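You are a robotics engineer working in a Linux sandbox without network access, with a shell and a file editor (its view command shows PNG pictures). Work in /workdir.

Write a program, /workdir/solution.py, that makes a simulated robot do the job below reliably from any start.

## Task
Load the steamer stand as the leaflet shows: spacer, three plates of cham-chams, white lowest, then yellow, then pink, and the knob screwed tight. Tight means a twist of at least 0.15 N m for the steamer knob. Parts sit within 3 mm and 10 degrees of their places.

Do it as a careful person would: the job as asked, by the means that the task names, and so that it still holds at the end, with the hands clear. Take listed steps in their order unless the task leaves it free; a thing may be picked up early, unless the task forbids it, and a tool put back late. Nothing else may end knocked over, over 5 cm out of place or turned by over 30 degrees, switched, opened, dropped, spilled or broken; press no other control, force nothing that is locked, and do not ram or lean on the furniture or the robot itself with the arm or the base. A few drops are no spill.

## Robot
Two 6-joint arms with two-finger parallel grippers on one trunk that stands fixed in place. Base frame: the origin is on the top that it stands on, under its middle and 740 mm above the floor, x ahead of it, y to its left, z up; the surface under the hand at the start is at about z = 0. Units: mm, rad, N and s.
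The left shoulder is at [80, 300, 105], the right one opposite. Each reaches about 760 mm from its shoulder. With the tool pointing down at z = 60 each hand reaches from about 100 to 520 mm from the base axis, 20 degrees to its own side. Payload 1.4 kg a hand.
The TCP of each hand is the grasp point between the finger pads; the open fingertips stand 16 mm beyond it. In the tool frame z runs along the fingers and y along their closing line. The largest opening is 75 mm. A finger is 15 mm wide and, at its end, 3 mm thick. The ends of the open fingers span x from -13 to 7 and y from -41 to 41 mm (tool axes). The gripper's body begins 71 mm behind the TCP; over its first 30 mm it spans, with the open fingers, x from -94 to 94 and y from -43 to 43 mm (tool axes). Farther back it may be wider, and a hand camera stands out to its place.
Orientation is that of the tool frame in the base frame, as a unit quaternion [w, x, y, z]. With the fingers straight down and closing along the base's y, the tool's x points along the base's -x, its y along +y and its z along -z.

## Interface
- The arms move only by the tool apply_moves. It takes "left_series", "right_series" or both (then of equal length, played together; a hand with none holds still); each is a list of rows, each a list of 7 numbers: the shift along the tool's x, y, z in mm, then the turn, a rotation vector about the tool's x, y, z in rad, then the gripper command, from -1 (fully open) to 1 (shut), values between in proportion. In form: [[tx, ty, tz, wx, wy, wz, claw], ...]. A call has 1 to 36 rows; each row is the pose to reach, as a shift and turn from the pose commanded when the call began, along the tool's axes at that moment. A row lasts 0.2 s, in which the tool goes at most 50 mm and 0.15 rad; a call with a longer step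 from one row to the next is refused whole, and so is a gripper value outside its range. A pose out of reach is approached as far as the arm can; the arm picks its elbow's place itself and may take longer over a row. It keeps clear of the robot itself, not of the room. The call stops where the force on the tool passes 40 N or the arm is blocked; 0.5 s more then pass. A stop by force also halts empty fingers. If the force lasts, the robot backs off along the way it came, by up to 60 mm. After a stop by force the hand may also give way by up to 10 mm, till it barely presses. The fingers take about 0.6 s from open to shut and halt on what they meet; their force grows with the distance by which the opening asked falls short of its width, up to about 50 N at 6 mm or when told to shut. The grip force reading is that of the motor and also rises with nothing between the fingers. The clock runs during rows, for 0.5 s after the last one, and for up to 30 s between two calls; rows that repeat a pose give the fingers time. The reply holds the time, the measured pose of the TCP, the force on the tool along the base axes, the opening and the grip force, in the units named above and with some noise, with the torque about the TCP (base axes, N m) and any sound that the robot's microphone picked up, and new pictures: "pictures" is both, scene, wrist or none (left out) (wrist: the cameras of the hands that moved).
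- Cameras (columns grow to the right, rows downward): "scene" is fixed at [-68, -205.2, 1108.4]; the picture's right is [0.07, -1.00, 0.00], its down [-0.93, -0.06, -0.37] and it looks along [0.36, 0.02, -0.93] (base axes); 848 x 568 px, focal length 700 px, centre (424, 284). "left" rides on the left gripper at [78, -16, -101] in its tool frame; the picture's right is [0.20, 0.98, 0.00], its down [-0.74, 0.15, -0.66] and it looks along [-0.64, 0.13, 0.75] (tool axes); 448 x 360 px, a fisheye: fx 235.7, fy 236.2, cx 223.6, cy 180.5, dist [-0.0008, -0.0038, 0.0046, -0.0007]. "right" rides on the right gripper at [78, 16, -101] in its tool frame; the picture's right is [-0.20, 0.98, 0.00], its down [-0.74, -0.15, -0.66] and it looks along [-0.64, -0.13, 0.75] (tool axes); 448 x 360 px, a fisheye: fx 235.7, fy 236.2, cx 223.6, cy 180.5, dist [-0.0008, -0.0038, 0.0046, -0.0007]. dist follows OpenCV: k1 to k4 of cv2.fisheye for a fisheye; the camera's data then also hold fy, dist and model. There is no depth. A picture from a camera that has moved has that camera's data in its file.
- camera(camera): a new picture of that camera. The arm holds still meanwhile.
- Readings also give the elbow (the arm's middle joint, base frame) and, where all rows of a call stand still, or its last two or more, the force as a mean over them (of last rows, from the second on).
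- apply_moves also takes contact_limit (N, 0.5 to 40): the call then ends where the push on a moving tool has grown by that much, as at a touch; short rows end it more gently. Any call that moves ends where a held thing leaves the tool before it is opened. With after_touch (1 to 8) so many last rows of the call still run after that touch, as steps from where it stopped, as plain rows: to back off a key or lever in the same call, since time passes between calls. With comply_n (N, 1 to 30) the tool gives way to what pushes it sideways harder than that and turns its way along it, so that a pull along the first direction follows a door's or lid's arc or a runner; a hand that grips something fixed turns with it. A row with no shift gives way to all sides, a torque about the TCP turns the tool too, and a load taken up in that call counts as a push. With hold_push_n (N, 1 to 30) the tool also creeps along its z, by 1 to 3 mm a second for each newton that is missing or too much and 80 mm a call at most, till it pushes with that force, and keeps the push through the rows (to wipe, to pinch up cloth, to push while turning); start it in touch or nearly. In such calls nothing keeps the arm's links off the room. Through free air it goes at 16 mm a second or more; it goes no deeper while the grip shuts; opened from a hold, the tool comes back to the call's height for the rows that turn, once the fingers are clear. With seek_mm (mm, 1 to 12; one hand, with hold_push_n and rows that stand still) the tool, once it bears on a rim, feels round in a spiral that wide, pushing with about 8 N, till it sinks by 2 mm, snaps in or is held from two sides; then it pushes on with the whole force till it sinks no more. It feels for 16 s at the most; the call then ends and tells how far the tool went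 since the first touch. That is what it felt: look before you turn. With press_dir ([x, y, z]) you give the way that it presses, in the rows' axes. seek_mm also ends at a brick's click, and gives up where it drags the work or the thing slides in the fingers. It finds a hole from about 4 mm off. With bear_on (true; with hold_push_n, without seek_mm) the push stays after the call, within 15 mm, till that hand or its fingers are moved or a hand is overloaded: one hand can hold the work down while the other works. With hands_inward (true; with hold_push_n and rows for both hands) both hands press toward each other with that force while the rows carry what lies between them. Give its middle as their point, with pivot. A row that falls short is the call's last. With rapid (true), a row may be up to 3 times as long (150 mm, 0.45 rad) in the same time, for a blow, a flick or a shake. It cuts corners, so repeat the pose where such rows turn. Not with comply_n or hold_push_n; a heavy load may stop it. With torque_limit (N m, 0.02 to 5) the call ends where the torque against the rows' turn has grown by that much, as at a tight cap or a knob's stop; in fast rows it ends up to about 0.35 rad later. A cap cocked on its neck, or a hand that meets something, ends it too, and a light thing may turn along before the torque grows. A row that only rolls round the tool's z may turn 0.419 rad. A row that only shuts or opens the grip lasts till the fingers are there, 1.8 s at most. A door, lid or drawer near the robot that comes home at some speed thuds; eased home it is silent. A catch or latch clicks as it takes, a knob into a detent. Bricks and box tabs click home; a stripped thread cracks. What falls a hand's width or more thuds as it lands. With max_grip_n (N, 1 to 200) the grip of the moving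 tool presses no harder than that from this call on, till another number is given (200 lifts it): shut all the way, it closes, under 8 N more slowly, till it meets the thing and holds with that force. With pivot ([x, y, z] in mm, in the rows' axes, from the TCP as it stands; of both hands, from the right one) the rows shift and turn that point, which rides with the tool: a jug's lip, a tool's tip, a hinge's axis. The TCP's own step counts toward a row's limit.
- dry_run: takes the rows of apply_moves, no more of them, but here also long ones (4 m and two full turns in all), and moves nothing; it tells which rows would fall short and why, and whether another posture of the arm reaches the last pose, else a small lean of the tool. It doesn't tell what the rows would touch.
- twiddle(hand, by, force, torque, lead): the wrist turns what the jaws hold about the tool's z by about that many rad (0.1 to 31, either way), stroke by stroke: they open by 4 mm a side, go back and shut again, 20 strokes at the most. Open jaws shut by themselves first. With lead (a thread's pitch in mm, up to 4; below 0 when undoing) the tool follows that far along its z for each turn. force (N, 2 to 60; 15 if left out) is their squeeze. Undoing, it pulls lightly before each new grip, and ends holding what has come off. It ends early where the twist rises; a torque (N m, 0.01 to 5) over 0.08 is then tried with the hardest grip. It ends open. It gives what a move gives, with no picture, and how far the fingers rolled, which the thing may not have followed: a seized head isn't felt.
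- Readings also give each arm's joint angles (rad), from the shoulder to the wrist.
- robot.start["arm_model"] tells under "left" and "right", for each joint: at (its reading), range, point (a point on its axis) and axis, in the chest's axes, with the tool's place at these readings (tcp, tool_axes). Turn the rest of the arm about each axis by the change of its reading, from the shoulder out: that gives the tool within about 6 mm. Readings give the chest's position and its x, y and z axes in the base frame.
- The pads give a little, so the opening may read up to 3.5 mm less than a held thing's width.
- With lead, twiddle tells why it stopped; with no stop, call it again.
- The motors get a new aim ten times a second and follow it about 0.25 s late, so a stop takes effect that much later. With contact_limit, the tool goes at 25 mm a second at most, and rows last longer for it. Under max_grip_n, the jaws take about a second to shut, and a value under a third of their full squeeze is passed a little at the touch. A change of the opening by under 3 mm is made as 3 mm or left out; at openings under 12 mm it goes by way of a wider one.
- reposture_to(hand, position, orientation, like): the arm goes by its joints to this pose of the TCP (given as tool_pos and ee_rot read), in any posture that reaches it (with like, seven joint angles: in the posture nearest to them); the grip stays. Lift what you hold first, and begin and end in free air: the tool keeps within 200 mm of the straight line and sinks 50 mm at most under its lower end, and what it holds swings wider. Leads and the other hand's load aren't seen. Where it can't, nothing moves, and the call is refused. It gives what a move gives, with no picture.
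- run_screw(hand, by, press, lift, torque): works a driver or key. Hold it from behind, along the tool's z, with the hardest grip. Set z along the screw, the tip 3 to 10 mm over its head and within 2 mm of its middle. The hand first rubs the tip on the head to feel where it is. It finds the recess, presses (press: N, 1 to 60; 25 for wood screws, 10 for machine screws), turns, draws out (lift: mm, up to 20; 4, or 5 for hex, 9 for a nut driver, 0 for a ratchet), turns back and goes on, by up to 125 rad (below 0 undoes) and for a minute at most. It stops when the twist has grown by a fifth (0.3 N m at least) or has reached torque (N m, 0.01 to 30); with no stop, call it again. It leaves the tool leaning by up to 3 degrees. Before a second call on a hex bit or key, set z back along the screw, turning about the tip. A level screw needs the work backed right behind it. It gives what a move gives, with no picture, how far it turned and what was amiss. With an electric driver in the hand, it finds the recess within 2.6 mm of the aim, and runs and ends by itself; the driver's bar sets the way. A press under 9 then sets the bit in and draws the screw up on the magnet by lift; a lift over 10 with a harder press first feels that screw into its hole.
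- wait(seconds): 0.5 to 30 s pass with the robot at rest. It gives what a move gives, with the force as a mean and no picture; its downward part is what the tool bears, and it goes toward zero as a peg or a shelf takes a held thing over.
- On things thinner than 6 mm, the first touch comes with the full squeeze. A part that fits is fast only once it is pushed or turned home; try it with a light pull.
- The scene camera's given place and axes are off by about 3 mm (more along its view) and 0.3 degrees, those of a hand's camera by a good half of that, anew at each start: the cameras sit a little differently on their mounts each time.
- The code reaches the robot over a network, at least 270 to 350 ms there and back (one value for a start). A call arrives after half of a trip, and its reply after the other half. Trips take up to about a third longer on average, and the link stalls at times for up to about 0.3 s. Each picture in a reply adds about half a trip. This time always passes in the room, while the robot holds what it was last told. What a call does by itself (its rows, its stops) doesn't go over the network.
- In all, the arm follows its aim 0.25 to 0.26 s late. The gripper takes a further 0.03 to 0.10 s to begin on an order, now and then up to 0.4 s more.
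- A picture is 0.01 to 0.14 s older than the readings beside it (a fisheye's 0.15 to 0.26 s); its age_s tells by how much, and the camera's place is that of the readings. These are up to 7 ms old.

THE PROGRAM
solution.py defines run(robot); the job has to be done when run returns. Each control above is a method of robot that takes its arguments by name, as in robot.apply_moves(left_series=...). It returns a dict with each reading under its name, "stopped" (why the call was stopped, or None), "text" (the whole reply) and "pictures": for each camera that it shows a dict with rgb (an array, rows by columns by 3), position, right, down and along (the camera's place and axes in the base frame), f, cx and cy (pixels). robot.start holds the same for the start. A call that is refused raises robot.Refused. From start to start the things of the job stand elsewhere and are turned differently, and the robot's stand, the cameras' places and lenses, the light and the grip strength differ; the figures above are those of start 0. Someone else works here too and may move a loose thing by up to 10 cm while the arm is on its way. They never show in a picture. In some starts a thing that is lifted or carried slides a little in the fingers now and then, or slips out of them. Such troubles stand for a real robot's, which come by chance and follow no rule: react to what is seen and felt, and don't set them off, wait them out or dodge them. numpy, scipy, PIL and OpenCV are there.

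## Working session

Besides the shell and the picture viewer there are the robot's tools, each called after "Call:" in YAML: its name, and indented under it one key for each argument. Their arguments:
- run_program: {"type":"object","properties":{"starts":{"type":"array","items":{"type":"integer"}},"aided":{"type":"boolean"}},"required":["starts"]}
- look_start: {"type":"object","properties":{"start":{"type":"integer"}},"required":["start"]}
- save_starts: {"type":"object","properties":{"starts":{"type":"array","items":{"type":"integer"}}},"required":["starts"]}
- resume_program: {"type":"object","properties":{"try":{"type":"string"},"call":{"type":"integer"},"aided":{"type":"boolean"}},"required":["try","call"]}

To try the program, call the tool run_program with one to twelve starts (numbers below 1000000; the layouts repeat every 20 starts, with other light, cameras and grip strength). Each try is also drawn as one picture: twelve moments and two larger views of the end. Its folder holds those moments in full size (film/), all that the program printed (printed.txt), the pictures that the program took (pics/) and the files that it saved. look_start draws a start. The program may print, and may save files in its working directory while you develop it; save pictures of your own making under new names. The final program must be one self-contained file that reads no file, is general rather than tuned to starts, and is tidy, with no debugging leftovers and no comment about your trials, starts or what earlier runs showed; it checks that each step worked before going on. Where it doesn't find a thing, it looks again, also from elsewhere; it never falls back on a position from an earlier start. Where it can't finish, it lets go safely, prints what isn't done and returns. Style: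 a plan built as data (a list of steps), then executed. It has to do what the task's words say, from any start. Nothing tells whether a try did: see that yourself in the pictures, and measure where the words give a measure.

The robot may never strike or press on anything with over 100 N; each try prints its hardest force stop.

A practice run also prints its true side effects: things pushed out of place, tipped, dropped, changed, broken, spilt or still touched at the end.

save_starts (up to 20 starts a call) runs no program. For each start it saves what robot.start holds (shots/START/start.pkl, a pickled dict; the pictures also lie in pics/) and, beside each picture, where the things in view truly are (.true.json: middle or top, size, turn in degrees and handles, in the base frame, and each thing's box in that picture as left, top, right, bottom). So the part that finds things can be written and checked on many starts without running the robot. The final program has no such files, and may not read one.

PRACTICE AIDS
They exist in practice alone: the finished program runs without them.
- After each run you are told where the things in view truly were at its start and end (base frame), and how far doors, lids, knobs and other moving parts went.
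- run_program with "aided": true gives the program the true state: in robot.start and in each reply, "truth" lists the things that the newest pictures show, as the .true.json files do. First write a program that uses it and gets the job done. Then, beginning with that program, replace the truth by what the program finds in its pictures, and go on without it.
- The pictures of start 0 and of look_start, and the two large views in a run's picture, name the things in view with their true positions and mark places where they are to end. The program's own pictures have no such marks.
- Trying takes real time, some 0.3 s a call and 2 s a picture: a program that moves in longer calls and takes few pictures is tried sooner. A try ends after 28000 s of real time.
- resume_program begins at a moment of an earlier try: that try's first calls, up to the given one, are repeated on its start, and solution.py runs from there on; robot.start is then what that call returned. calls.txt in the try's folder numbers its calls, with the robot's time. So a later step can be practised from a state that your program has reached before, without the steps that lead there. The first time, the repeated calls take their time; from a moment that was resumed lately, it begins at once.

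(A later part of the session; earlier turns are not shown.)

```bash
cd /workdir/dev; cat src/i_job.py src/z_run.py
```

```text
# ---------------------------------------------------------------- handling things

SQUEEZE = {"sweet": 4.4, "spacer": 30, "plate": 200, "knob": 30}
PECKS = np.vstack([np.zeros(3), circle(1.8, 0, 6)[0], circle(3.6, 0, 10)[0]])
FLAT_WIDTH = 23.35
THREAD_START, PITCH = 161.0, 1.0 / (2 * math.pi)
TIGHTENING_TURN, OVERRUN = rad(47), rad(25)
TOWING_PUSH, RUNNING_PUSH, TIGHTENING_PUSH = 2.0, 3.0, 14.0


class Hands(Scout):
    """Picks things up and sets them down."""

    def __init__(self, room, eyes):
        super().__init__(room, eyes)
        self.planner = Planner(room, self)

    @property
    def stand(self):
        return self.room.one("stand")

    def sight_stack(self, arm):
        """Measure the stand, or the plate on top of it, with this arm's camera."""
        target = self.room.top or self.stand
        stack = [thing for thing in self.room.things if thing.stacked] + [self.stand]
        for count in (2, 3):
            views = self.tour(arm, target.at + 20 * UP, count, stack, (190, 230, 280))
            if sum(target in view.seen for view in views) >= count - 1:
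                return
        self.eyes.find_stack(views + self.tour(arm, target.at, 3, stack, (300, 350, 400)))
        raise Setback(f"the {target} is not where it was")

    def glide(self, arm, T, step=8.0):
        if not arm.slide(T, step):
            raise arm.held_up()

    def come_down(self, arm, T):
        self.glide(arm, backed_off(T, 8))
        arm.slide(T, 3, backed_off(T, 8))
        return arm.settle(T, 0.5, 6)

    def take(self, move):
        """Look at the thing once more from just above, grip it and lift it."""
        arm, thing = move.arm, move.thing
        planned, roll, colour = thing.T, thing.roll, thing.colour
        self.use(arm)
        above = backed_off(planned @ move.grasp, RISE)
        arm.width = max(looking_width(arm, above), move.opening)
        if thing not in self.look_from(arm, above).seen:
            self.find_again(arm, thing)
            arm.travel(above)
        turn = wrap(yaw_of(thing.T) - yaw_of(planned), math.pi if thing.kind == "sweet" else QUARTER)
        turn *= thing.kind in ("sweet", "plate")
        if (gap(thing.at, planned[:3, 3]) > 6 or abs(turn) > rad(15) or thing.colour != colour
                or (thing.roll != roll and thing.roll_is_sure)):
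            raise Setback(f"the {thing} lies otherwise than thought")
        T = upright(thing.at, yaw_of(planned) + turn) @ move.grasp
        if arm.clearance(arm.reach(T), move.opening, [thing])[0] < -3:
            raise Setback(f"something is in the way of the {thing}")
        arm.grip(move.opening)
        if norm(self.come_down(arm, T)) > 4:
            raise Setback(f"the hand cannot get down to the {thing}")
        opening = arm.grip(0, SQUEEZE[thing.part], 8)
        if not GRASPS[thing.kind].width - 7 < opening < move.width + 4:
            self.let_go(arm, move.opening)
            raise Setback(f"the grip on the {thing} failed")
        if thing.kind == "sweet" and move.width == 2 * SWEET_HALVES[1] and not move.relay and opening < FLAT_WIDTH:
            thing.votes[0] = thing.votes.max() - 50
            self.let_go(arm, move.opening)
            raise Setback(f"the {thing} lies on its side")
        arm.held, arm.hold = thing, inverse(arm.T) @ thing.T
        arm.hold[1, 3] = 0.0
        thing.mark, thing.seats = None, []
        self.glide(arm, backed_off(T, RISE))

    def find_again(self, arm, thing):
        """Make sure of a thing that the last picture should have shown."""
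        for view in self.tour(arm, thing.at, 3, [thing], until=lambda view: thing in view.seen or thing not in self.room.things):
            if thing in view.seen:
                return
        self.eyes.forget(thing)
        raise Setback(f"the {thing} is not where it was")

    @staticmethod
    def check_grip(arm):
        if arm.opening < GRASPS[arm.held.kind].width - 8:
            raise Setback(f"the {arm.held} is no longer in the hand")

    def inspect(self, arm):
        """Measure how the held thing sits in the fingers."""
        view, thing = self.eyes.look(arm), arm.held
        self.check_grip(arm)
        clear = view if thing.kind == "plate" else view.unmasked().without([self.stand], thing.at)
        if fit := fit_held(clear, thing.kind, view.tool @ arm.hold):
            change = difference(inverse(view.tool) @ fit.T, arm.hold)
            trust = np.interp(norm(change[:3]), (3, 5.5), (0.35, 1)) if thing.kind == "sweet" else 1
            arm.hold = nudged(arm.hold, trust * change)
        return view

    def let_go(self, arm, opening):
        arm.grip(opening, 200, 3)
        arm.held = None
        arm.slide(backed_off(arm.T, 20), 6)

    def bring(self, move, goal):
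        """Carry the held thing to just above its goal, and look at both."""
        move.arm.travel(backed_off(goal @ move.grasp, RISE + 2))
        return self.inspect(move.arm)

    def set_down(self, move, goal, level):
        """Lower the held thing to its goal with the fingertips above the level, and let go of it."""
        arm, thing = move.arm, move.thing
        T = goal @ inverse(arm.hold)
        if thing.kind == "sweet":
            got = goal @ move.grasp @ arm.hold
            T = upright(goal[:3, 3], wrap(yaw_of(goal) - yaw_of(got), math.pi)) @ shifted(goal @ move.grasp, -got[:3, 3])
            T = shifted(T, max(15 * abs(got[2, 0]), 6 * thing.askew) * UP)
        T = landing(T, move.width, level)
        self.come_down(arm, T)
        self.check_grip(arm)
        self.let_go(arm, move.width + LETTING_GO)
        return T

    def put_aside(self, move):
        arm, thing, spot = move.arm, move.thing, move.goal[:3, 3]
        lies_flat = FLAT_WIDTH < arm.opening < 30
        self.bring(move, move.goal)
        if self.planner.elbow_room(thing, spot) < 14:
            raise Setback(f"the spot for the {thing} has been taken")
        T = self.set_down(move, move.goal, BOARD_TOP * (self.room.off_board(spot) < 0))
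        thing.votes = 25.0 * (ROLLS == 0) * lies_flat
        self.room.put(thing, upright(spot, yaw_of(move.goal)))
        thing.stops.append(thing.T)
        if thing.fallen:
            self.eyes.forget(thing)
        self.look_back(arm, T)

    def look_back(self, arm, T):
        """Rise from where a thing was set down, and look at it."""
        arm.width = looking_width(arm, backed_off(T, RISE))
        self.glide(arm, backed_off(T, RISE))
        return self.eyes.look(arm)

    def tow(self, thing, arm, T, shift):
        """Draw a thing over the table with the shut fingers: a plate by one of its pockets, a low thing from behind."""
        planned, is_plate = thing.T, thing.kind == "plate"
        self.use(arm)
        arm.grip(LOOKING * is_plate, SQUEEZE["sweet"], 5)
        if thing not in self.look_from(arm, backed_off(T, RISE)).seen and is_plate:
            self.find_again(arm, thing)
            arm.travel(backed_off(T, RISE))
        if (thing not in self.room.things or gap(thing.at, planned[:3, 3]) > 6
                or abs(wrap(yaw_of(thing.T) - yaw_of(planned), QUARTER)) > rad(8)):
            raise Setback(f"the {thing} lies otherwise than thought")
        arm.grip(0, rows=5)
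        self.come_down(arm, T)
        arm.slide(shifted(T, shift), 5, T, push=TOWING_PUSH * is_plate)
        thing.T = shifted(planned, shift)
        self.eyes.forget(thing)
        self.glide(arm, backed_off(shifted(T, shift), RISE))
        arm.grip(looking_width(arm, arm.T), 200)
        self.eyes.look(arm)

    def rake(self, thing):
        """Sweep a low thing into the open, if there is a way."""
        if raking := (thing.kind == "sweet" or thing.fallen) and not thing.plate and self.planner.rake(thing):
            self.tow(thing, *raking)
        return bool(raking)

    def carry_stand(self, arm, T, shift):
        """Take the stand by its stud, bear its weight and set it down a little way off."""
        stand, before = self.stand, self.stand.T
        weight = 9.81 * sum(MASS.get(thing.kind, SMALL_MASS) for thing in self.room.things if thing.stacked or thing is stand)
        self.sight_stack(arm)
        if gap(stand.at, before[:3, 3]) > 6:
            raise Setback("the stand is not where it was")
        T, arm.width = shifted(T, stand.at - before[:3, 3]), PEEPING
        arm.travel(backed_off(T, RISE))
        self.come_down(arm, T)
        if arm.grip(0, 200, 6) > 3:
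            raised, along = np.r_[eased(10), np.ones(20), 1 - eased(10)], np.r_[np.zeros(12), eased(16), np.ones(12)]
            arm.send(arm.reach(shifted(T, np.outer(along, shift) + np.outer(raised, 8 * UP))), -weight * raised)
            self.room.move_stand(shifted(stand.T, (arm.T - T)[:3, 3] * (1, 1, 0)))
        self.let_go(arm, PEEPING)
        self.sight_stack(arm)

    def bring_stand_into_reach(self):
        for way in sorted((FOOT[arm.side] - self.stand.at for arm in self.arms), key=lambda way: abs(norm(way) - 380)):
            if moving := self.planner.stand_aside(way * np.sign(norm(way) - 330)):
                return self.carry_stand(*moving)
        raise Setback("neither hand can reach the place on the stand")

    def shift(self, thing):
        """Move a thing to an open spot."""
        if not (move := self.planner.relay(thing)):
            raise Setback(f"no way to take hold of the {thing}")
        self.take(move)
        self.put_aside(move)

    def free_up(self, things):
        """Help things that cannot be taken: tow or rake them, or move the stand or a neighbour away. Else doubt them."""
        for thing in things:
            if self.room.top and gap(thing.parts()[0], self.stand.at).min() < PLATE_RIM + 35 and not thing.plate:
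                if moving := self.planner.stand_aside(self.stand.at - thing.at, thing):
                    return self.carry_stand(*moving)
            if thing.kind == "plate" and min(gap(thing.at, foot) for foot in FOOT.values()) > 550:
                if towing := self.planner.tow(thing):
                    return self.tow(thing, *towing)
            for other in sorted(self.room.loose(), key=lambda other: other.distance(thing.at[None])[0]):
                if other is not thing and other.distance(thing.at[None])[0] < 60 and (move := self.planner.relay(other)):
                    self.take(move)
                    return self.put_aside(move)
        if not any(self.rake(thing) for thing in things):
            self.eyes.forget(things[0])
            raise Setback(f"no way to take hold of the {things[0]}")

    def stand_up(self, thing):
        if move := self.planner.relay(thing):
            self.take(move)
            self.put_aside(move)
        else:
            self.free_up([thing])

    def choose(self, candidates, base, places, onward):
        """A move that takes one of candidates() straight to one of the places on the base, and that place.
        Stops on the way are made first."""
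        for _ in range(8):
            self.search()
            if fallen := [thing for thing in self.room.loose() if thing.fallen]:
                self.stand_up(fallen[0])
                continue
            things, goals = candidates(), base.T @ places
            costs = {arm: onward(arm, goals) for arm in self.arms}
            if not any(np.isfinite(cost).any() for cost in costs.values()):
                self.bring_stand_into_reach()
            elif not (move := self.planner.best(things, goals, costs)):
                self.free_up(things)
            elif move.relay and min(gap(move.thing.at, foot) for foot in FOOT.values()) < 105 and self.rake(move.thing):
                continue
            elif move.thing.kind == "sweet" and not move.thing.askew and self.make_sure_of_roll(move.thing):
                continue
            elif move.relay:
                self.take(move)
                self.put_aside(move)
            else:
                return move, places[norm(goals - move.goal, axis=(1, 2)).argmin()]
        raise Setback("no move was found")

    def get_clear(self):
        """Bring the hands into the clear and put down what they hold."""
        for arm in self.room.arms:
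            thing = arm.held
            if thing and arm.grip(0, rows=3) < GRASPS[thing.kind].width - 8:
                thing.T, arm.held = arm.T, None
                self.eyes.forget(thing)
            if not arm.held:
                arm.grip(max(arm.opening, 34), 200)
            for _ in range(12):
                above = backed_off(arm.T, 15)
                if arm.travel_clearance(arm.q)[0] > 2 or arm.leeway(arm.reach(above)) < 0 or not arm.slide(above):
                    break
            if arm.held:
                self.put_aside(self.planner.rid(arm))

    def recover(self):
        """After a setback: empty the hands, find what is lost and take stray cham-chams off the plates."""
        self.get_clear()
        self.search()
        for thing in self.room.loose("sweet"):
            if thing.plate:
                self.shift(thing)


class Job(Hands):
    """The steps of the leaflet. Each goes on from where an earlier attempt left off."""

    def survey(self):
        for arm in self.room.arms:
            if arm.T[2, 3] < 200:
                arm.slide(pose([*arm.T[:2, 3], 215], hand_axes(0, rad(30))), 15)
            arm.take_stock()
        self.calibrate()
        self.find_small_things()
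        self.eyes.anywhere = True

    def make_room(self):
        """Move away what the plates on the stand would cover or cut off."""
        for thing in self.room.loose():
            if thing.kind != "plate" and thing in self.room.things and self.planner.cut_off(thing):
                self.shift(thing)

    def bring_to_rod(self, kind):
        """Take a part and enter the stud in its bore. Returns the arm, and the tool's pose for a height and turn."""
        planner = self.planner

        def candidates():
            return [thing for thing in self.room.loose(kind) if planner.shaded(thing)] or self.room.loose(kind)

        move, _ = self.choose(candidates, self.stand, upright(ON_THE_ROD * UP, QUARTER * np.arange(4)),
                              lambda arm, goals: planner.onto_rod(arm, goals, kind))
        arm = move.arm
        if kind == "plate":
            self.sight_stack(arm)
        self.take(move)
        self.inspect(arm)
        if norm((move.grasp @ arm.hold)[:3, 3]) > 8:
            raise Setback(f"the {kind} has slid in the fingers")
        if kind != "plate":
            self.sight_stack(arm)
        yaw = yaw_of(move.goal) + wrap(yaw_of(self.stand.T) - yaw_of(move.goal), QUARTER)
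        arm.travel(upright([*self.stand.at[:2], OVER_THE_ROD], yaw) @ move.grasp)
        self.inspect(arm)
        if kind != "plate":
            yaw = yaw_of(arm.T @ arm.hold)
        for peck in PECKS:
            def at(height, turn=0.0, axis=self.stand.at + peck):
                return upright([*axis[:2], height], yaw + turn) @ inverse(arm.hold)

            self.glide(arm, at(STUD_TOP + 3), 4)
            arm.settle(at(STUD_TOP + 3), 0.5, 6)
            arm.slide(at(STUD_TOP - 11), 2, at(STUD_TOP + 3))
            if self.height(arm) < STUD_TOP - 3:
                return arm, at
        raise Setback(f"the {kind} does not go on the rod")

    @staticmethod
    def height(arm):
        return (arm.T @ arm.hold)[2, 3]

    def thread(self, kind, count):
        """Slide a spacer or plate down the square rod, turning it until its bore fits."""
        room = self.room
        while len(room.stacked(kind)) < count:
            arm, at = self.bring_to_rod(kind)
            thing, last = arm.held, at(STUD_TOP - 11)
            low, high = swing(arm, at(ROD_TOP), rad(52), arm.opening, [thing])
            sweep = [np.arange(0, end, np.copysign(0.14, end))[1:] for end in sorted((low, high), key=abs) if end]
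            for turn in [0, *(rad([6, -6, 12, -12]) if kind == "plate" else []), *np.concatenate([[], *sweep])]:
                arm.slide(at(ROD_TOP - 12, turn), 3, last)
                last = at(ROD_TOP - 12, turn)
                if self.height(arm) < ROD_TOP - 4:
                    break
            else:
                raise Setback(f"the {kind} does not slide down the rod")
            heights = np.arange(ROD_TOP - 12, room.next_seat, -2.0)
            free = arm.clearance(arm.reach(np.array([at(z, turn) for z in heights])), arm.opening + LETTING_GO,
                                 room.stacked("plate"))
            lowest = heights[max(np.argmax(np.r_[free < 1, True]) - 1, 0)]
            arm.slide(at(lowest, turn), 6, last)
            if self.height(arm) > lowest + 6:
                raise Setback(f"the {kind} sticks on the rod")
            self.room.move_stand(upright(self.stand.at, yaw_of(arm.T @ arm.hold)))
            room.stack(thing, pose(room.next_seat * UP))
            self.let_go(arm, arm.opening + LETTING_GO + 4)
            self.glide(arm, at(OVER_THE_ROD - 20, turn))
            arm.width = LOOKING
            self.sight_stack(arm)

    def sits_well(self, thing):
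        """Whether a cham-cham has been seen to lie true in a pocket of the top plate."""
        off = inverse(self.room.top.seat @ POCKETS) @ thing.seat
        return thing.seats and ((norm(off[:, :2, 3], axis=1) < 2.15) & (np.abs(wrap(yaw_of(off), math.pi)) < rad(7))).any()

    def check_seat(self, thing):
        """Look at a laid cham-cham from several sides if need be, and take it out again if it lies amiss."""
        enough, seat = len(thing.seats) + 3, thing.seat

        def decided(view=None):
            return self.sits_well(thing) or len(thing.seats) >= enough

        for arm in sorted(self.arms, key=lambda arm: arm.parked):
            if not decided():
                self.tour(arm, thing.at, 3, [thing], (190, 230), until=decided)
        if len(thing.seats) >= 3 and not self.sits_well(thing):
            self.room.put(thing, thing.T, self.room.top)
            if self.planner.relay(thing):
                raise Setback(f"a {thing} does not sit in its pocket")
            print(f"A {thing} seems to lie a little off its place and cannot be taken out again.")
            self.room.stack(thing, seat)

    def fill(self, colour):
        """Lay the four cham-chams of a colour in the top plate's pockets."""
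        room, top = self.room, self.room.top
        while len(laid := room.stacked("sweet", colour)) < len(POCKETS):
            empty = np.array([P for P in POCKETS if all(gap((top.T @ P)[:3, 3], other.at) > 20 for other in laid)])
            pockets = np.concatenate([empty, empty @ upright((0, 0, 0), math.pi)])
            move, pocket = self.choose(lambda: room.loose("sweet", colour), top, pockets, self.planner.into_pockets)
            self.take(move)
            if top not in (view := self.bring(move, top.T @ pocket)).seen:
                self.sight_stack(move.arm)
                view = self.bring(move, top.T @ pocket)
            goal = (view.place(top) if top in view.seen else top.T) @ pocket
            T = self.set_down(move, goal, goal[2, 3] - pocket[2, 3] + PLATE_TOP)
            room.stack(move.thing, top.seat @ pocket)
            self.look_back(move.arm, T)
        for thing in laid:
            self.check_seat(thing)

    def start_knob(self):
        """Set the knob on the stud."""
        if not self.room.stacked("knob"):
            arm, at = self.bring_to_rod("knob")
            self.room.stack(arm.held, pose(THREAD_START * UP))
            self.let_go(arm, KNOB_OPENING)
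            self.glide(arm, at(OVER_THE_ROD + 10))

    def watch_knob(self, arm):
        """Look at the knob and the top plate. Returns that plate's turn, and whether the knob still stands high."""
        view, knob = self.eyes.look(arm), self.room.one("knob")
        fit = fit_knob(view.unmasked(), upright([*knob.at[:2], THREAD_START - 3]), loose(0.7, 3, 0.01))
        if fit and fit.at[2] > knob.seat[2, 3] + 2:
            self.room.stack(knob, pose(fit.at[2] * UP))
        return pink_yaw(view, self.room.top.at), bool(fit) and fit.at[2] > self.room.next_seat + 2.5

    def screw(self):
        """Turn the knob down stroke by stroke. It is tight once the stand, pressed to the table, turns along.
        The strokes are measured out so that a single one clamps the plates, which rattle when half clamped."""
        room, knob = self.room, self.room.one("knob")
        arm, grasp, low, high = self.planner.strokes(knob)
        self.sight_stack(arm)

        def at(turn):
            return upright(knob.at, turn) @ grasp

        def twist(end, push=0.0):
            start = wrap(yaw_of(arm.T) - yaw_of(grasp))
            turns = np.r_[[start] * 3, start + (end - start) * eased(2 + int(abs(end - start) / 0.09)), [end] * 3]
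            ramp = np.minimum(np.arange(1, len(turns) + 1), np.arange(len(turns))[::-1]) / 3
            arm.send(arm.reach(at(turns)), push * np.minimum(ramp, 1))
            return start - wrap(yaw_of(arm.T) - yaw_of(grasp))

        arm.width = KNOB_OPENING
        arm.travel(backed_off(at(high), RISE))
        self.come_down(arm, at(high))
        yaw, full = self.watch_knob(arm)[0], high - low
        for _ in range(60):
            left = max((knob.seat[2, 3] - room.next_seat) / PITCH + TIGHTENING_TURN, 0) + OVERRUN
            stroke = min(left, full) if left < full + rad(8) else np.clip(left - full, rad(15), full)
            pressed = left - stroke < rad(75)
            if arm.grip(0, 50, 4) < 26:
                raise Setback("the knob is not on the stud")
            turned_by = twist(high - stroke, TIGHTENING_PUSH if pressed else RUNNING_PUSH)
            room.stack(knob, shifted(knob.seat, -PITCH * turned_by * UP))
            arm.grip(KNOB_OPENING, 200, 3)
            twist(high)
            before, (yaw, stands_high) = yaw, self.watch_knob(arm)
            if abs(wrap(yaw - before, QUARTER)) > rad(8):
                if stands_high:
                    raise Stuck("the knob jams on the stud")
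                if pressed:
                    room.move_stand(self.stand.T @ upright((0, 0, 0), wrap(yaw - yaw_of(room.top.T), QUARTER)))
                    return self.glide(arm, backed_off(arm.T, RISE))
                room.stack(knob, pose((room.next_seat - PITCH * rad(25)) * UP))
            arm.settle(at(high), 0.8, 2)
        raise Stuck("the knob does not get tight")

    def clear_hands(self):
        for arm in self.room.arms:
            arm.width = 0 if arm.held else WIDEST
            arm.park()


# ---------------------------------------------------------------- the plan

Step = namedtuple("Step", "what action arguments")
ATTEMPTS = 25

PLAN = [Step("find the parts", Job.survey, ()),
        Step("put the spacer on the stand", Job.thread, ("spacer", 1)),
        Step("clear the space round the stand", Job.make_room, ())]
for level, colour in enumerate(COLOURS, 1):
    PLAN += [Step(f"put plate {level} on the stand", Job.thread, ("plate", level)),
             Step(f"lay the {colour} cham-chams in it", Job.fill, (colour,))]
PLAN += [Step("set the knob on the stud", Job.start_knob, ()),
         Step("screw the knob tight", Job.screw, ()),
         Step("take the hands away", Job.clear_hands, ())]


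def perform(job, step, setbacks):
    for attempt in range(ATTEMPTS):
        try:
            if attempt:
                job.recover()
            return step.action(job, *step.arguments)
        except setbacks as setback:
            print(f"{step.what}: {setback}")
    raise Stuck("too many setbacks")


def run(robot):
    room = Room()
    room.arms = [Arm(robot, side, room) for side in FOOT]
    job, setbacks = Job(room, Eyes(room)), (Setback, robot.Refused, np.linalg.LinAlgError)
    for done, step in enumerate(PLAN):
        try:
            perform(job, step, setbacks)
        except Stuck as stuck:
            for action in (job.get_clear, job.clear_hands):
                with contextlib.suppress(Stuck, *setbacks):
                    action()
            print(f"Giving up ({stuck}). Not done:", "; ".join(step.what for step in PLAN[done:]))
            return
    print("Done.")
```

Call:
run_program:
  starts: [19,3,4,5,9,11]
  aided: true

```text
start 19: the program ran to its end; ended at 163 s after 47 calls; force stops 0; side effects: none; picture: runs/055_start19/film.png
truly, at the start (base frame, mm): steamer stand middle [390.0, 380.0, 84.0], turned -85.0 degrees; spacer sleeve middle [156.0, 203.0, 12.0], turned 165.0 degrees; steamer plate middle [133.0, 482.0, 20.0], turned -173.0 degrees; white cham-cham middle [496.0, 103.0, 11.0], turned -70.0 degrees; white cham-cham middle [197.0, 84.0, 10.0], turned -179.0 degrees; white cham-cham middle [368.0, -33.0, 10.0], turned -88.0 degrees; white cham-cham middle [199.0, 283.0, 10.0], turned -172.0 degrees; steamer plate middle [524.0, 828.0, 20.0], turned -72.0 degrees; yellow cham-cham middle [325.0, 36.0, 22.0], turned -51.0 degrees; yellow cham-cham middle [287.0, 237.0, 22.0], turned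 64.0 degrees; yellow cham-cham middle [142.0, 334.0, 10.0], turned -72.0 degrees; yellow cham-cham middle [500.0, 210.0, 12.0], turned -94.0 degrees; steamer plate middle [591.0, 503.0, 20.0], turned -65.0 degrees; pink cham-cham middle [426.0, 97.0, 22.0], turned 105.0 degrees; pink cham-cham middle [223.0, 181.0, 10.0], turned 75.0 degrees; pink cham-cham middle [264.0, 398.0, 10.0], turned 17.0 degrees
truly, at the end (base frame, mm): steamer stand middle [390.0, 380.0, 84.0], turned -85.0 degrees; spacer sleeve middle [156.0, 203.0, 12.0], turned 165.0 degrees; steamer plate middle [133.0, 482.0, 20.0], turned -173.0 degrees; white cham-cham middle [496.0, 103.0, 11.0], turned -70.0 degrees; white cham-cham middle [197.0, 84.0, 10.0], turned -179.0 degrees; white cham-cham middle [368.0, -33.0, 10.0], turned -88.0 degrees; white cham-cham middle [199.0, 283.0, 10.0], turned -172.0 degrees; steamer plate middle [524.0, 828.0, 20.0], turned -72.0 degrees; yellow cham-cham middle [325.0, 36.0, 22.0], turned -51.0 degrees; yellow cham-cham middle [287.0, 237.0, 22.0], turned 64.0 degrees; yellow cham-cham middle [212.0, 365.0, 10.0], turned -74.0 degrees; yellow cham-cham middle [500.0, 210.0, 12.0], turned -94.0 degrees; steamer plate middle [591.0, 503.0, 20.0], turned -65.0 degrees; pink cham-cham middle [426.0, 97.0, 22.0], turned 105.0 degrees; pink cham-cham middle [223.0, 181.0, 10.0], turned 75.0 degrees; pink cham-cham middle [264.0, 398.0, 10.0], turned 17.0 degrees
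h(); builtins.print([u.at.round() for u in room.loose('sweet',t.colour)])
                                                                               ~~~~~~~~^^^
  File "solution.py", line 2288, in rake
    self.tow(thing, *raking)
    ~~~~~~~~^^^^^^^^^^^^^^^^
  File "solution.py", line 2682, in g
    x=before and before(s,*a); r=f(s,*a,**k); after and after(s,x,r,*a); return r
                                 ~^^^^^^^^^^
  File "solution.py", line 2275, in tow
    raise Setback(f"the {thing} lies otherwise than thought")
<run_path>.Setback: the yellow cham-cham lies otherwise than thought

start 3: the program ran to its end; ended at 1120 s after 324 calls; force stops 0; side effects: none; picture: runs/055_start3/film.png
truly, at the start (base frame, mm): steamer stand middle [406.0, 89.0, 84.0], turned -91.0 degrees; spacer sleeve middle [348.0, -40.0, 12.0], turned 124.0 degrees; steamer plate middle [330.0, 280.0, 20.0], turned -86.0 degrees; white cham-cham middle [269.0, -16.0, 10.0], turned -64.0 degrees; white cham-cham middle [194.0, -185.0, 10.0], turned -60.0 degrees; white cham-cham middle [429.0, -77.0, 22.0], turned 52.0 degrees; white cham-cham middle [407.0, -331.0, 12.0], turned -87.0 degrees; steamer plate middle [356.0, 497.0, 20.0], turned 50.0 degrees; yellow cham-cham middle [503.0, -77.0, 10.0], turned -32.0 degrees; yellow cham-cham middle [283.0, -217.0, 22.0], turned 93.0 degrees; steamer plate middle [613.0, 262.0, 20.0], turned 103.0 degrees; pink cham-cham middle [359.0, -138.0, 22.0], turned 85.0 degrees; pink cham-cham middle [347.0, -200.0, 22.0], turned 153.0 degrees; pink cham-cham middle [497.0, -172.0, 17.0], turned 6.0 degrees; pink cham-cham middle [345.0, -276.0, 22.0], turned 156.0 degrees; steamer knob middle [247.0, 158.0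, 16.0], turned 22.0 degrees
truly, at the end (base frame, mm): steamer stand middle [406.0, 89.0, 84.0], turned -91.0 degrees; spacer sleeve middle [349.0, -56.0, 12.0], turned -164.0 degrees; steamer plate middle [381.0, 330.0, 20.0], turned -87.0 degrees; white cham-cham middle [269.0, -16.0, 10.0], turned -64.0 degrees; white cham-cham middle [194.0, -185.0, 10.0], turned -60.0 degrees; white cham-cham middle [429.0, -77.0, 22.0], turned 52.0 degrees; white cham-cham middle [407.0, -331.0, 12.0], turned -87.0 degrees; steamer plate middle [356.0, 497.0, 20.0], turned 50.0 degrees; yellow cham-cham middle [503.0, -77.0, 10.0], turned -32.0 degrees; yellow cham-cham middle [283.0, -217.0, 22.0], turned 93.0 degrees; yellow cham-cham middle [193.0, -28.0, 10.0], turned 177.0 degrees; steamer plate middle [613.0, 262.0, 20.0], turned 103.0 degrees; pink cham-cham middle [359.0, -138.0, 22.0], turned 85.0 degrees; pink cham-cham middle [347.0, -200.0, 22.0], turned 153.0 degrees; pink cham-cham middle [497.0, -172.0, 17.0], turned 6.0 degrees; pink cham-cham middle [345.0, -276.0, 22.0], turned 156.0 degrees
   the toppled knob lies otherwise than thought
STUCK cannot find the knob

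start 4: the program ran to its end; ended at 683 s after 251 calls; force stops 0; side effects: none; picture: runs/055_start4/film.png
truly, at the start (base frame, mm): steamer stand middle [387.0, -105.0, 84.0], turned -88.0 degrees; spacer sleeve middle [247.0, -133.0, 12.0], turned -148.0 degrees; steamer plate middle [238.0, 97.0, 20.0], turned -163.0 degrees; white cham-cham middle [286.0, -73.0, 10.0], turned -71.0 degrees; white cham-cham middle [344.0, -514.0, 10.0], turned 26.0 degrees; white cham-cham middle [190.0, -378.0, 10.0], turned 94.0 degrees; white cham-cham middle [228.0, -275.0, 14.0], turned 143.0 degrees; steamer plate middle [368.0, 337.0, 20.0], turned -101.0 degrees; yellow cham-cham middle [207.0, -448.0, 10.0], turned -164.0 degrees; yellow cham-cham middle [346.0, -437.0, 22.0], turned 4.0 degrees; yellow cham-cham middle [473.0, -530.0, 10.0], turned -141.0 degrees; yellow cham-cham middle [494.0, -160.0, 10.0], turned -108.0 degrees; steamer plate middle [606.0, 69.0, 20.0], turned 115.0 degrees; pink cham-cham middle [447.0, -223.0, 10.0], turned -18.0 degrees; pink cham-cham middle [303.0, -245.0, 12.0], turned -141.0 degrees; pink cham-cham middle [374.0, -352.0, 22.0], turned 11.0 degrees
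truly, at the end (base frame, mm): steamer stand middle [387.0, -105.0, 84.0], turned -88.0 degrees; spacer sleeve middle [210.0, -75.0, 12.0], turned -148.0 degrees; steamer plate middle [238.0, 97.0, 20.0], turned -163.0 degrees; white cham-cham middle [286.0, -73.0, 10.0], turned -71.0 degrees; white cham-cham middle [344.0, -514.0, 10.0], turned 26.0 degrees; white cham-cham middle [190.0, -378.0, 10.0], turned 94.0 degrees; white cham-cham middle [228.0, -275.0, 14.0], turned 143.0 degrees; steamer plate middle [368.0, 337.0, 20.0], turned -101.0 degrees; yellow cham-cham middle [207.0, -448.0, 10.0], turned -164.0 degrees; yellow cham-cham middle [346.0, -437.0, 22.0], turned 4.0 degrees; yellow cham-cham middle [473.0, -530.0, 10.0], turned -141.0 degrees; yellow cham-cham middle [494.0, -160.0, 10.0], turned -108.0 degrees; steamer plate middle [606.0, 69.0, 20.0], turned 115.0 degrees; pink cham-cham middle [447.0, -223.0, 10.0], turned -18.0 degrees; pink cham-cham middle [303.0, -245.0, 12.0], turned -141.0 degrees; pink cham-cham middle [374.0, -352.0, 22.0], turned 11.0 degrees
the spacer lies otherwise than thought

start 5: the program ran to its end; ended at 766 s after 287 calls; force stops 0; side effects: none; picture: runs/055_start5/film.png
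truly, at the start (base frame, mm): steamer stand middle [359.0, 69.0, 84.0], turned -86.0 degrees; spacer sleeve middle [338.0, 192.0, 12.0], turned -127.0 degrees; steamer plate middle [229.0, 271.0, 20.0], turned -91.0 degrees; white cham-cham middle [406.0, -46.0, 10.0], turned 8.0 degrees; white cham-cham middle [171.0, 13.0, 10.0], turned 32.0 degrees; white cham-cham middle [300.0, -134.0, 22.0], turned -139.0 degrees; white cham-cham middle [510.0, -155.0, 10.0], turned 104.0 degrees; steamer plate middle [471.0, 510.0, 20.0], turned 52.0 degrees; yellow cham-cham middle [406.0, -145.0, 22.0], turned -19.0 degrees; yellow cham-cham middle [495.0, -241.0, 10.0], turned 93.0 degrees; yellow cham-cham middle [496.0, 38.0, 10.0], turned -105.0 degrees; yellow cham-cham middle [502.0, -89.0, 12.0], turned -12.0 degrees; steamer plate middle [453.0, 276.0, 20.0], turned -89.0 degrees; pink cham-cham middle [310.0, -44.0, 10.0], turned 39.0 degrees; pink cham-cham middle [220.0, -236.0, 10.0], turned 62.0 degrees; pink cham-cham middle [195.0, -105.0, 10.0], turned -90.0 degrees
truly, at the end (base frame, mm): steamer stand middle [359.0, 69.0, 84.0], turned -86.0 degrees; spacer sleeve middle [305.0, 170.0, 10.0], turned 179.0 degrees; steamer plate middle [229.0, 271.0, 20.0], turned -91.0 degrees; white cham-cham middle [336.0, -182.0, 22.0], turned -165.0 degrees; white cham-cham middle [171.0, 13.0, 10.0], turned 32.0 degrees; white cham-cham middle [300.0, -134.0, 22.0], turned -139.0 degrees; white cham-cham middle [510.0, -155.0, 10.0], turned 104.0 degrees; steamer plate middle [471.0, 510.0, 20.0], turned 52.0 degrees; yellow cham-cham middle [406.0, -145.0, 22.0], turned -19.0 degrees; yellow cham-cham middle [495.0, -241.0, 10.0], turned 93.0 degrees;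 yellow cham-cham middle [496.0, 38.0, 10.0], turned -105.0 degrees; yellow cham-cham middle [502.0, -89.0, 12.0], turned -12.0 degrees; steamer plate middle [453.0, 276.0, 20.0], turned -89.0 degrees; pink cham-cham middle [310.0, -44.0, 10.0], turned 39.0 degrees; pink cham-cham middle [220.0, -236.0, 10.0], turned 62.0 degrees; pink cham-cham middle [195.0, -105.0, 10.0], turned -90.0 degrees
   the grip on the toppled spacer failed
   the toppled spacer lies otherwise than thought
   the grip on the toppled spacer failed
   the toppled spacer lies otherwise than thought
   the grip on the toppled spacer failed
   the toppled spacer lies otherwise than thought
   the grip on the toppled spacer failed
STUCK not righted

start 9: the program ran to its end; ended at 1077 s after 385 calls; force stops 0; side effects: none; picture: runs/055_start9/film.png
truly, at the start (base frame, mm): steamer stand middle [354.0, 199.0, 84.0], turned -96.0 degrees; spacer sleeve middle [233.0, 229.0, 12.0], turned -114.0 degrees; steamer plate middle [299.0, 373.0, 20.0], turned -87.0 degrees; white cham-cham middle [462.0, -10.0, 22.0], turned -104.0 degrees; white cham-cham middle [223.0, 4.0, 10.0], turned -158.0 degrees; white cham-cham middle [498.0, 161.0, 10.0], turned -42.0 degrees; white cham-cham middle [312.0, -92.0, 22.0], turned -88.0 degrees; steamer plate middle [471.0, 589.0, 20.0], turned -15.0 degrees; yellow cham-cham middle [462.0, 80.0, 10.0], turned 141.0 degrees; yellow cham-cham middle [254.0, -110.0, 22.0], turned 174.0 degrees; yellow cham-cham middle [236.0, 91.0, 10.0], turned 19.0 degrees; yellow cham-cham middle [345.0, 87.0, 10.0], turned 31.0 degrees; steamer plate middle [528.0, 316.0, 20.0], turned 176.0 degrees; pink cham-cham middle [247.0,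 -241.0, 10.0], turned -18.0 degrees; pink cham-cham middle [486.0, -158.0, 12.0], turned 108.0 degrees; pink cham-cham middle [201.0, 160.0, 10.0], turned -90.0 degrees
truly, at the end (base frame, mm): steamer stand middle [354.0, 199.0, 84.0], turned -96.0 degrees; spacer sleeve middle [218.0, 228.0, 12.0], turned -15.0 degrees; steamer plate middle [299.0, 373.0, 20.0], turned -87.0 degrees; white cham-cham middle [462.0, -10.0, 22.0], turned -104.0 degrees; white cham-cham middle [223.0, 4.0, 10.0], turned -158.0 degrees; white cham-cham middle [498.0, 161.0, 10.0], turned -42.0 degrees; white cham-cham middle [312.0, -92.0, 22.0], turned -88.0 degrees; steamer plate middle [471.0, 589.0, 20.0], turned -15.0 degrees; yellow cham-cham middle [462.0, 80.0, 10.0], turned 141.0 degrees; yellow cham-cham middle [254.0, -110.0, 22.0], turned 174.0 degrees; yellow cham-cham middle [237.0, 92.0, 10.0], turned 19.0 degrees; yellow cham-cham middle [345.0, 87.0, 10.0], turned 31.0 degrees; steamer plate middle [528.0, 316.0, 20.0], turned 176.0 degrees; pink cham-cham middle [247.0, -241.0, 10.0], turned -18.0 degrees; pink cham-cham middle [486.0, -158.0, 12.0], turned 108.0 degrees; pink cham-cham middle [201.0, 160.0, 10.0], turned -90.0 degrees
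the left arm did not get through: the robot would not go there
the hand cannot get down to the spacer

start 11: the program ran to its end; ended at 666 s after 239 calls; force stops 0; side effects: none; picture: runs/055_start11/film.png
truly, at the start (base frame, mm): steamer stand middle [378.0, 86.0, 84.0], turned -87.0 degrees; spacer sleeve middle [200.0, -17.0, 12.0], turned -117.0 degrees; steamer plate middle [273.0, 293.0, 20.0], turned -87.0 degrees; white cham-cham middle [221.0, -232.0, 10.0], turned 37.0 degrees; white cham-cham middle [267.0, 68.0, 10.0], turned 139.0 degrees; white cham-cham middle [514.0, 123.0, 10.0], turned 98.0 degrees; white cham-cham middle [473.0, -297.0, 22.0], turned -53.0 degrees; steamer plate middle [518.0, 485.0, 20.0], turned 9.0 degrees; yellow cham-cham middle [462.0, -209.0, 22.0], turned -132.0 degrees; yellow cham-cham middle [321.0, -24.0, 10.0], turned -118.0 degrees; yellow cham-cham middle [186.0, 96.0, 10.0], turned 54.0 degrees; yellow cham-cham middle [141.0, -12.0, 10.0], turned 140.0 degrees; steamer plate middle [528.0, 250.0, 20.0], turned -87.0 degrees; pink cham-cham middle [387.0, -328.0, 10.0], turned 168.0 degrees; pink cham-cham middle [502.0, 49.0, 10.0], turned 146.0 degrees; pink cham-cham middle [443.0, -51.0, 16.0], turned -64.0 degrees
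truly, at the end (base frame, mm): 
a pose is out of the right arm's reach
```

```bash
cd /workdir/runs; for s in 19 3 5; do echo "#### $s"; cut -c1-230 055_start$s/log.txt | grep -v "confirm\|opening" | head -80; done
```

```text
#### 19
== 1 [44 v18 t147]
[44 v18 t147] tow [142. 334.  10.] [ -4. -70.  -0.]
#### 3
== 1 [76 v29 t220]
[76 v29 t220] take right spacer at [348. -39.   0.]  h6 t35 b0 -> [338. -52.   0.] h78 t35 b0 w18 cost 0.2 RELAY
   down [-0.2 -0.1 -0.4]
== drop spacer 60 [376. -60. 100.] [86 v30 t248]
   lie spacer [350. -55.  -0.] v34 ('spacer', array([350., -55.,   0.]), -77) [([349.0, -56.0, 12.0], -164.0, 0)]
[100 v34 t296] take left knob at [247. 159.   0.]  h30 t35 b0 -> [260. 156.   0.] h-32 t35 b0 w32 cost 0.1 RELAY
   down [-0.3  0.1  0.2]
   [110] heard: thud
== drop knob 160 [264. 169. 209.] [110 v35 t323]
   lie knob [279. 143.  -0.] v39 ('toppled knob', array([277., 140.,  -1.]), -53) []
[124 v39 t366] take right toppled knob at [277. 140.  -1.]  h64 t48 b0 -> [226.  66.  24.] h-123 t-40 b-0 w32 cost 3.8 RELAY
!! [128 v40 t384]    the toppled knob lies otherwise than thought
[130 v40 t387] take left toppled knob at [279. 148.  -0.]  h4 t-0 b0 -> [260. 156.   0.] h111 t-0 b0 w32 cost 20.1 RELAY
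   down [ 0.4  0.2 -0.1]
   v41 in hand [0. 0. 0. 0. 0. 0.] 31.7 est [260. 157.  47.] 
   down [ 0.5 -0.1  0.1]
   v42 put [260. 156.   0.] [0. 0. 0. 0.] 
   lie knob [280. 142.  -1.] v46 False []
   lie knob [567.  89.  -0.] v53 False [([257.0, 150.0, 15.0], 52.0, 72)]
   lie knob [732. 245.  -1.] v56 False [([257.0, 150.0, 15.0], 52.0, 72)]
   lie knob [737. 115.  -0.] v59 False [([257.0, 150.0, 15.0], 52.0, 72)]
   lie knob [251. 653.   0.] v64 False [([257.0, 150.0, 15.0], 52.0, 72)]
   lie knob [ 649. -354.    0.] v89 False []
   lie knob [560. -80.  -0.] v112 False [([257.0, 150.0, 15.0], 52.0, 72)]
!! [324 v113 t1120] STUCK cannot find the knob
#### 5
== 1 [72 v27 t203]
[72 v27 t203] take right spacer at [338. 192.   0.]  h23 t35 b0 -> [234. 156.   0.] h-54 t35 b0 w18 cost 0.5 RELAY
   down [-0.7  0.3  0.2]
== drop spacer 60 [208. 166. 100.] [88 v28 t246]
   lie spacer [ 213. -457.   -2.] v31 False [([305.0, 170.0, 10.0], 179.0, 90)]
   lie spacer [ 256. -184.    0.] v34 False [([305.0, 170.0, 10.0], 179.0, 90)]
   lie spacer [ 256. -298.   12.] v37 False [([305.0, 170.0, 10.0], 179.0, 90)]
   lie spacer [ 449. -280.   12.] v40 False [([305.0, 170.0, 10.0], 179.0, 90)]
   lie spacer [ 436. -387.    1.] v43 False [([305.0, 170.0, 10.0], 179.0, 90)]
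   lie spacer [ 360. -392.    0.] v46 False [([305.0, 170.0, 10.0], 179.0, 90)]
   lie spacer [ 538. -102.    0.] v49 False [([305.0, 170.0, 10.0], 179.0, 90)]
   lie spacer [ 694. -394.    0.] v52 False [([305.0, 170.0, 10.0], 179.0, 90)]
   lie spacer [ 497. -454.   -0.] v55 False [([305.0, 170.0, 10.0], 179.0, 90)]
   lie spacer [ 501. -499.   -0.] v58 False [([305.0, 170.0, 10.0], 179.0, 90)]
   lie spacer [ 363. -304.   -0.] v61 False [([305.0, 170.0, 10.0], 179.0, 90)]
   lie spacer [431. -72.  -0.] v64 ('toppled spacer', array([421., -72.,   0.]), 180) [([305.0, 170.0, 10.0], 179.0, 90)]
[171 v64 t540] take right white cham-cham askew at [407. -46.  11.] [  0. -39. -20. -70.] h62 t16 b0 -> [ 338. -182.   22.] h-98 t16 b0 w46 cost 2.7 RELAY
   down [-0.4  0.2 -0.1]
   v65 in hand [ 0.1  0.1 -0.2 -0.3 -1.1  0.2] 45.6 est [ 338. -183.   70.] TRUE [ 337. -182.   68.] y-165 t0
   down [-0.2 -0.4 -0.2]
   v66 put [ 337.3 -182.9   22. ] [ -1.   0. -15.  -8.] TRUE [ 336. -182.   22.] y-165 t0
[195 v67 t587] take left toppled spacer at [421. -78.  12.]  h47 t48 b0 -> [ 360. -112.   24.] h112 t-37 b-0 w18 cost 3.0 RELAY
   down [-0.2 -0.1  0. ]
!! [214 v69 t628]    the grip on the toppled spacer failed
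[217 v69 t631] take left toppled spacer at [422. -77.  12.]  h47 t48 b0 -> [ 360. -112.   24.] h112 t-37 b-0 w18 cost 3.0 RELAY
!! [228 v73 t659]    the toppled spacer lies otherwise than thought
[230 v73 t661] take left toppled spacer at [445. -74.  12.]  h44 t48 b0 -> [ 360. -112.   24.] h112 t-37 b-0 w18 cost 3.1 RELAY
   down [ 0.3 -0.2 -0.1]
!! [241 v74 t679]    the grip on the toppled spacer failed
[244 v74 t683] take left toppled spacer at [447. -76.  12.]  h44 t48 b0 -> [ 360. -112.   24.] h112 t-37 b-0 w18 cost 3.1 RELAY
!! [251 v76 t696]    the toppled spacer lies otherwise than thought
[253 v76 t698] take right toppled spacer at [458. -73.  12.]  h-23 t48 b0 -> [ 416. -199.   24.] h-103 t-37 b-0 w18 cost 3.3 RELAY
   down [ 0.3  0.1 -0. ]
!! [266 v77 t726]    the grip on the toppled spacer failed
[269 v77 t730] take right toppled spacer at [453. -75.  12.]  h-26 t48 b0 -> [ 416. -199.   24.] h-103 t-37 b-0 w18 cost 3.3 RELAY
!! [273 v78 t735]    the toppled spacer lies otherwise than thought
[275 v78 t738] take left toppled spacer at [441. -77.  12.]  h43 t48 b0 -> [ 360. -112.   24.] h112 t-37 b-0 w18 cost 3.0 RELAY
   down [ 0.1  0.1 -0.3]
!! [287 v79 t765]    the grip on the toppled spacer failed
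!! [287 v79 t765] STUCK not righted
```

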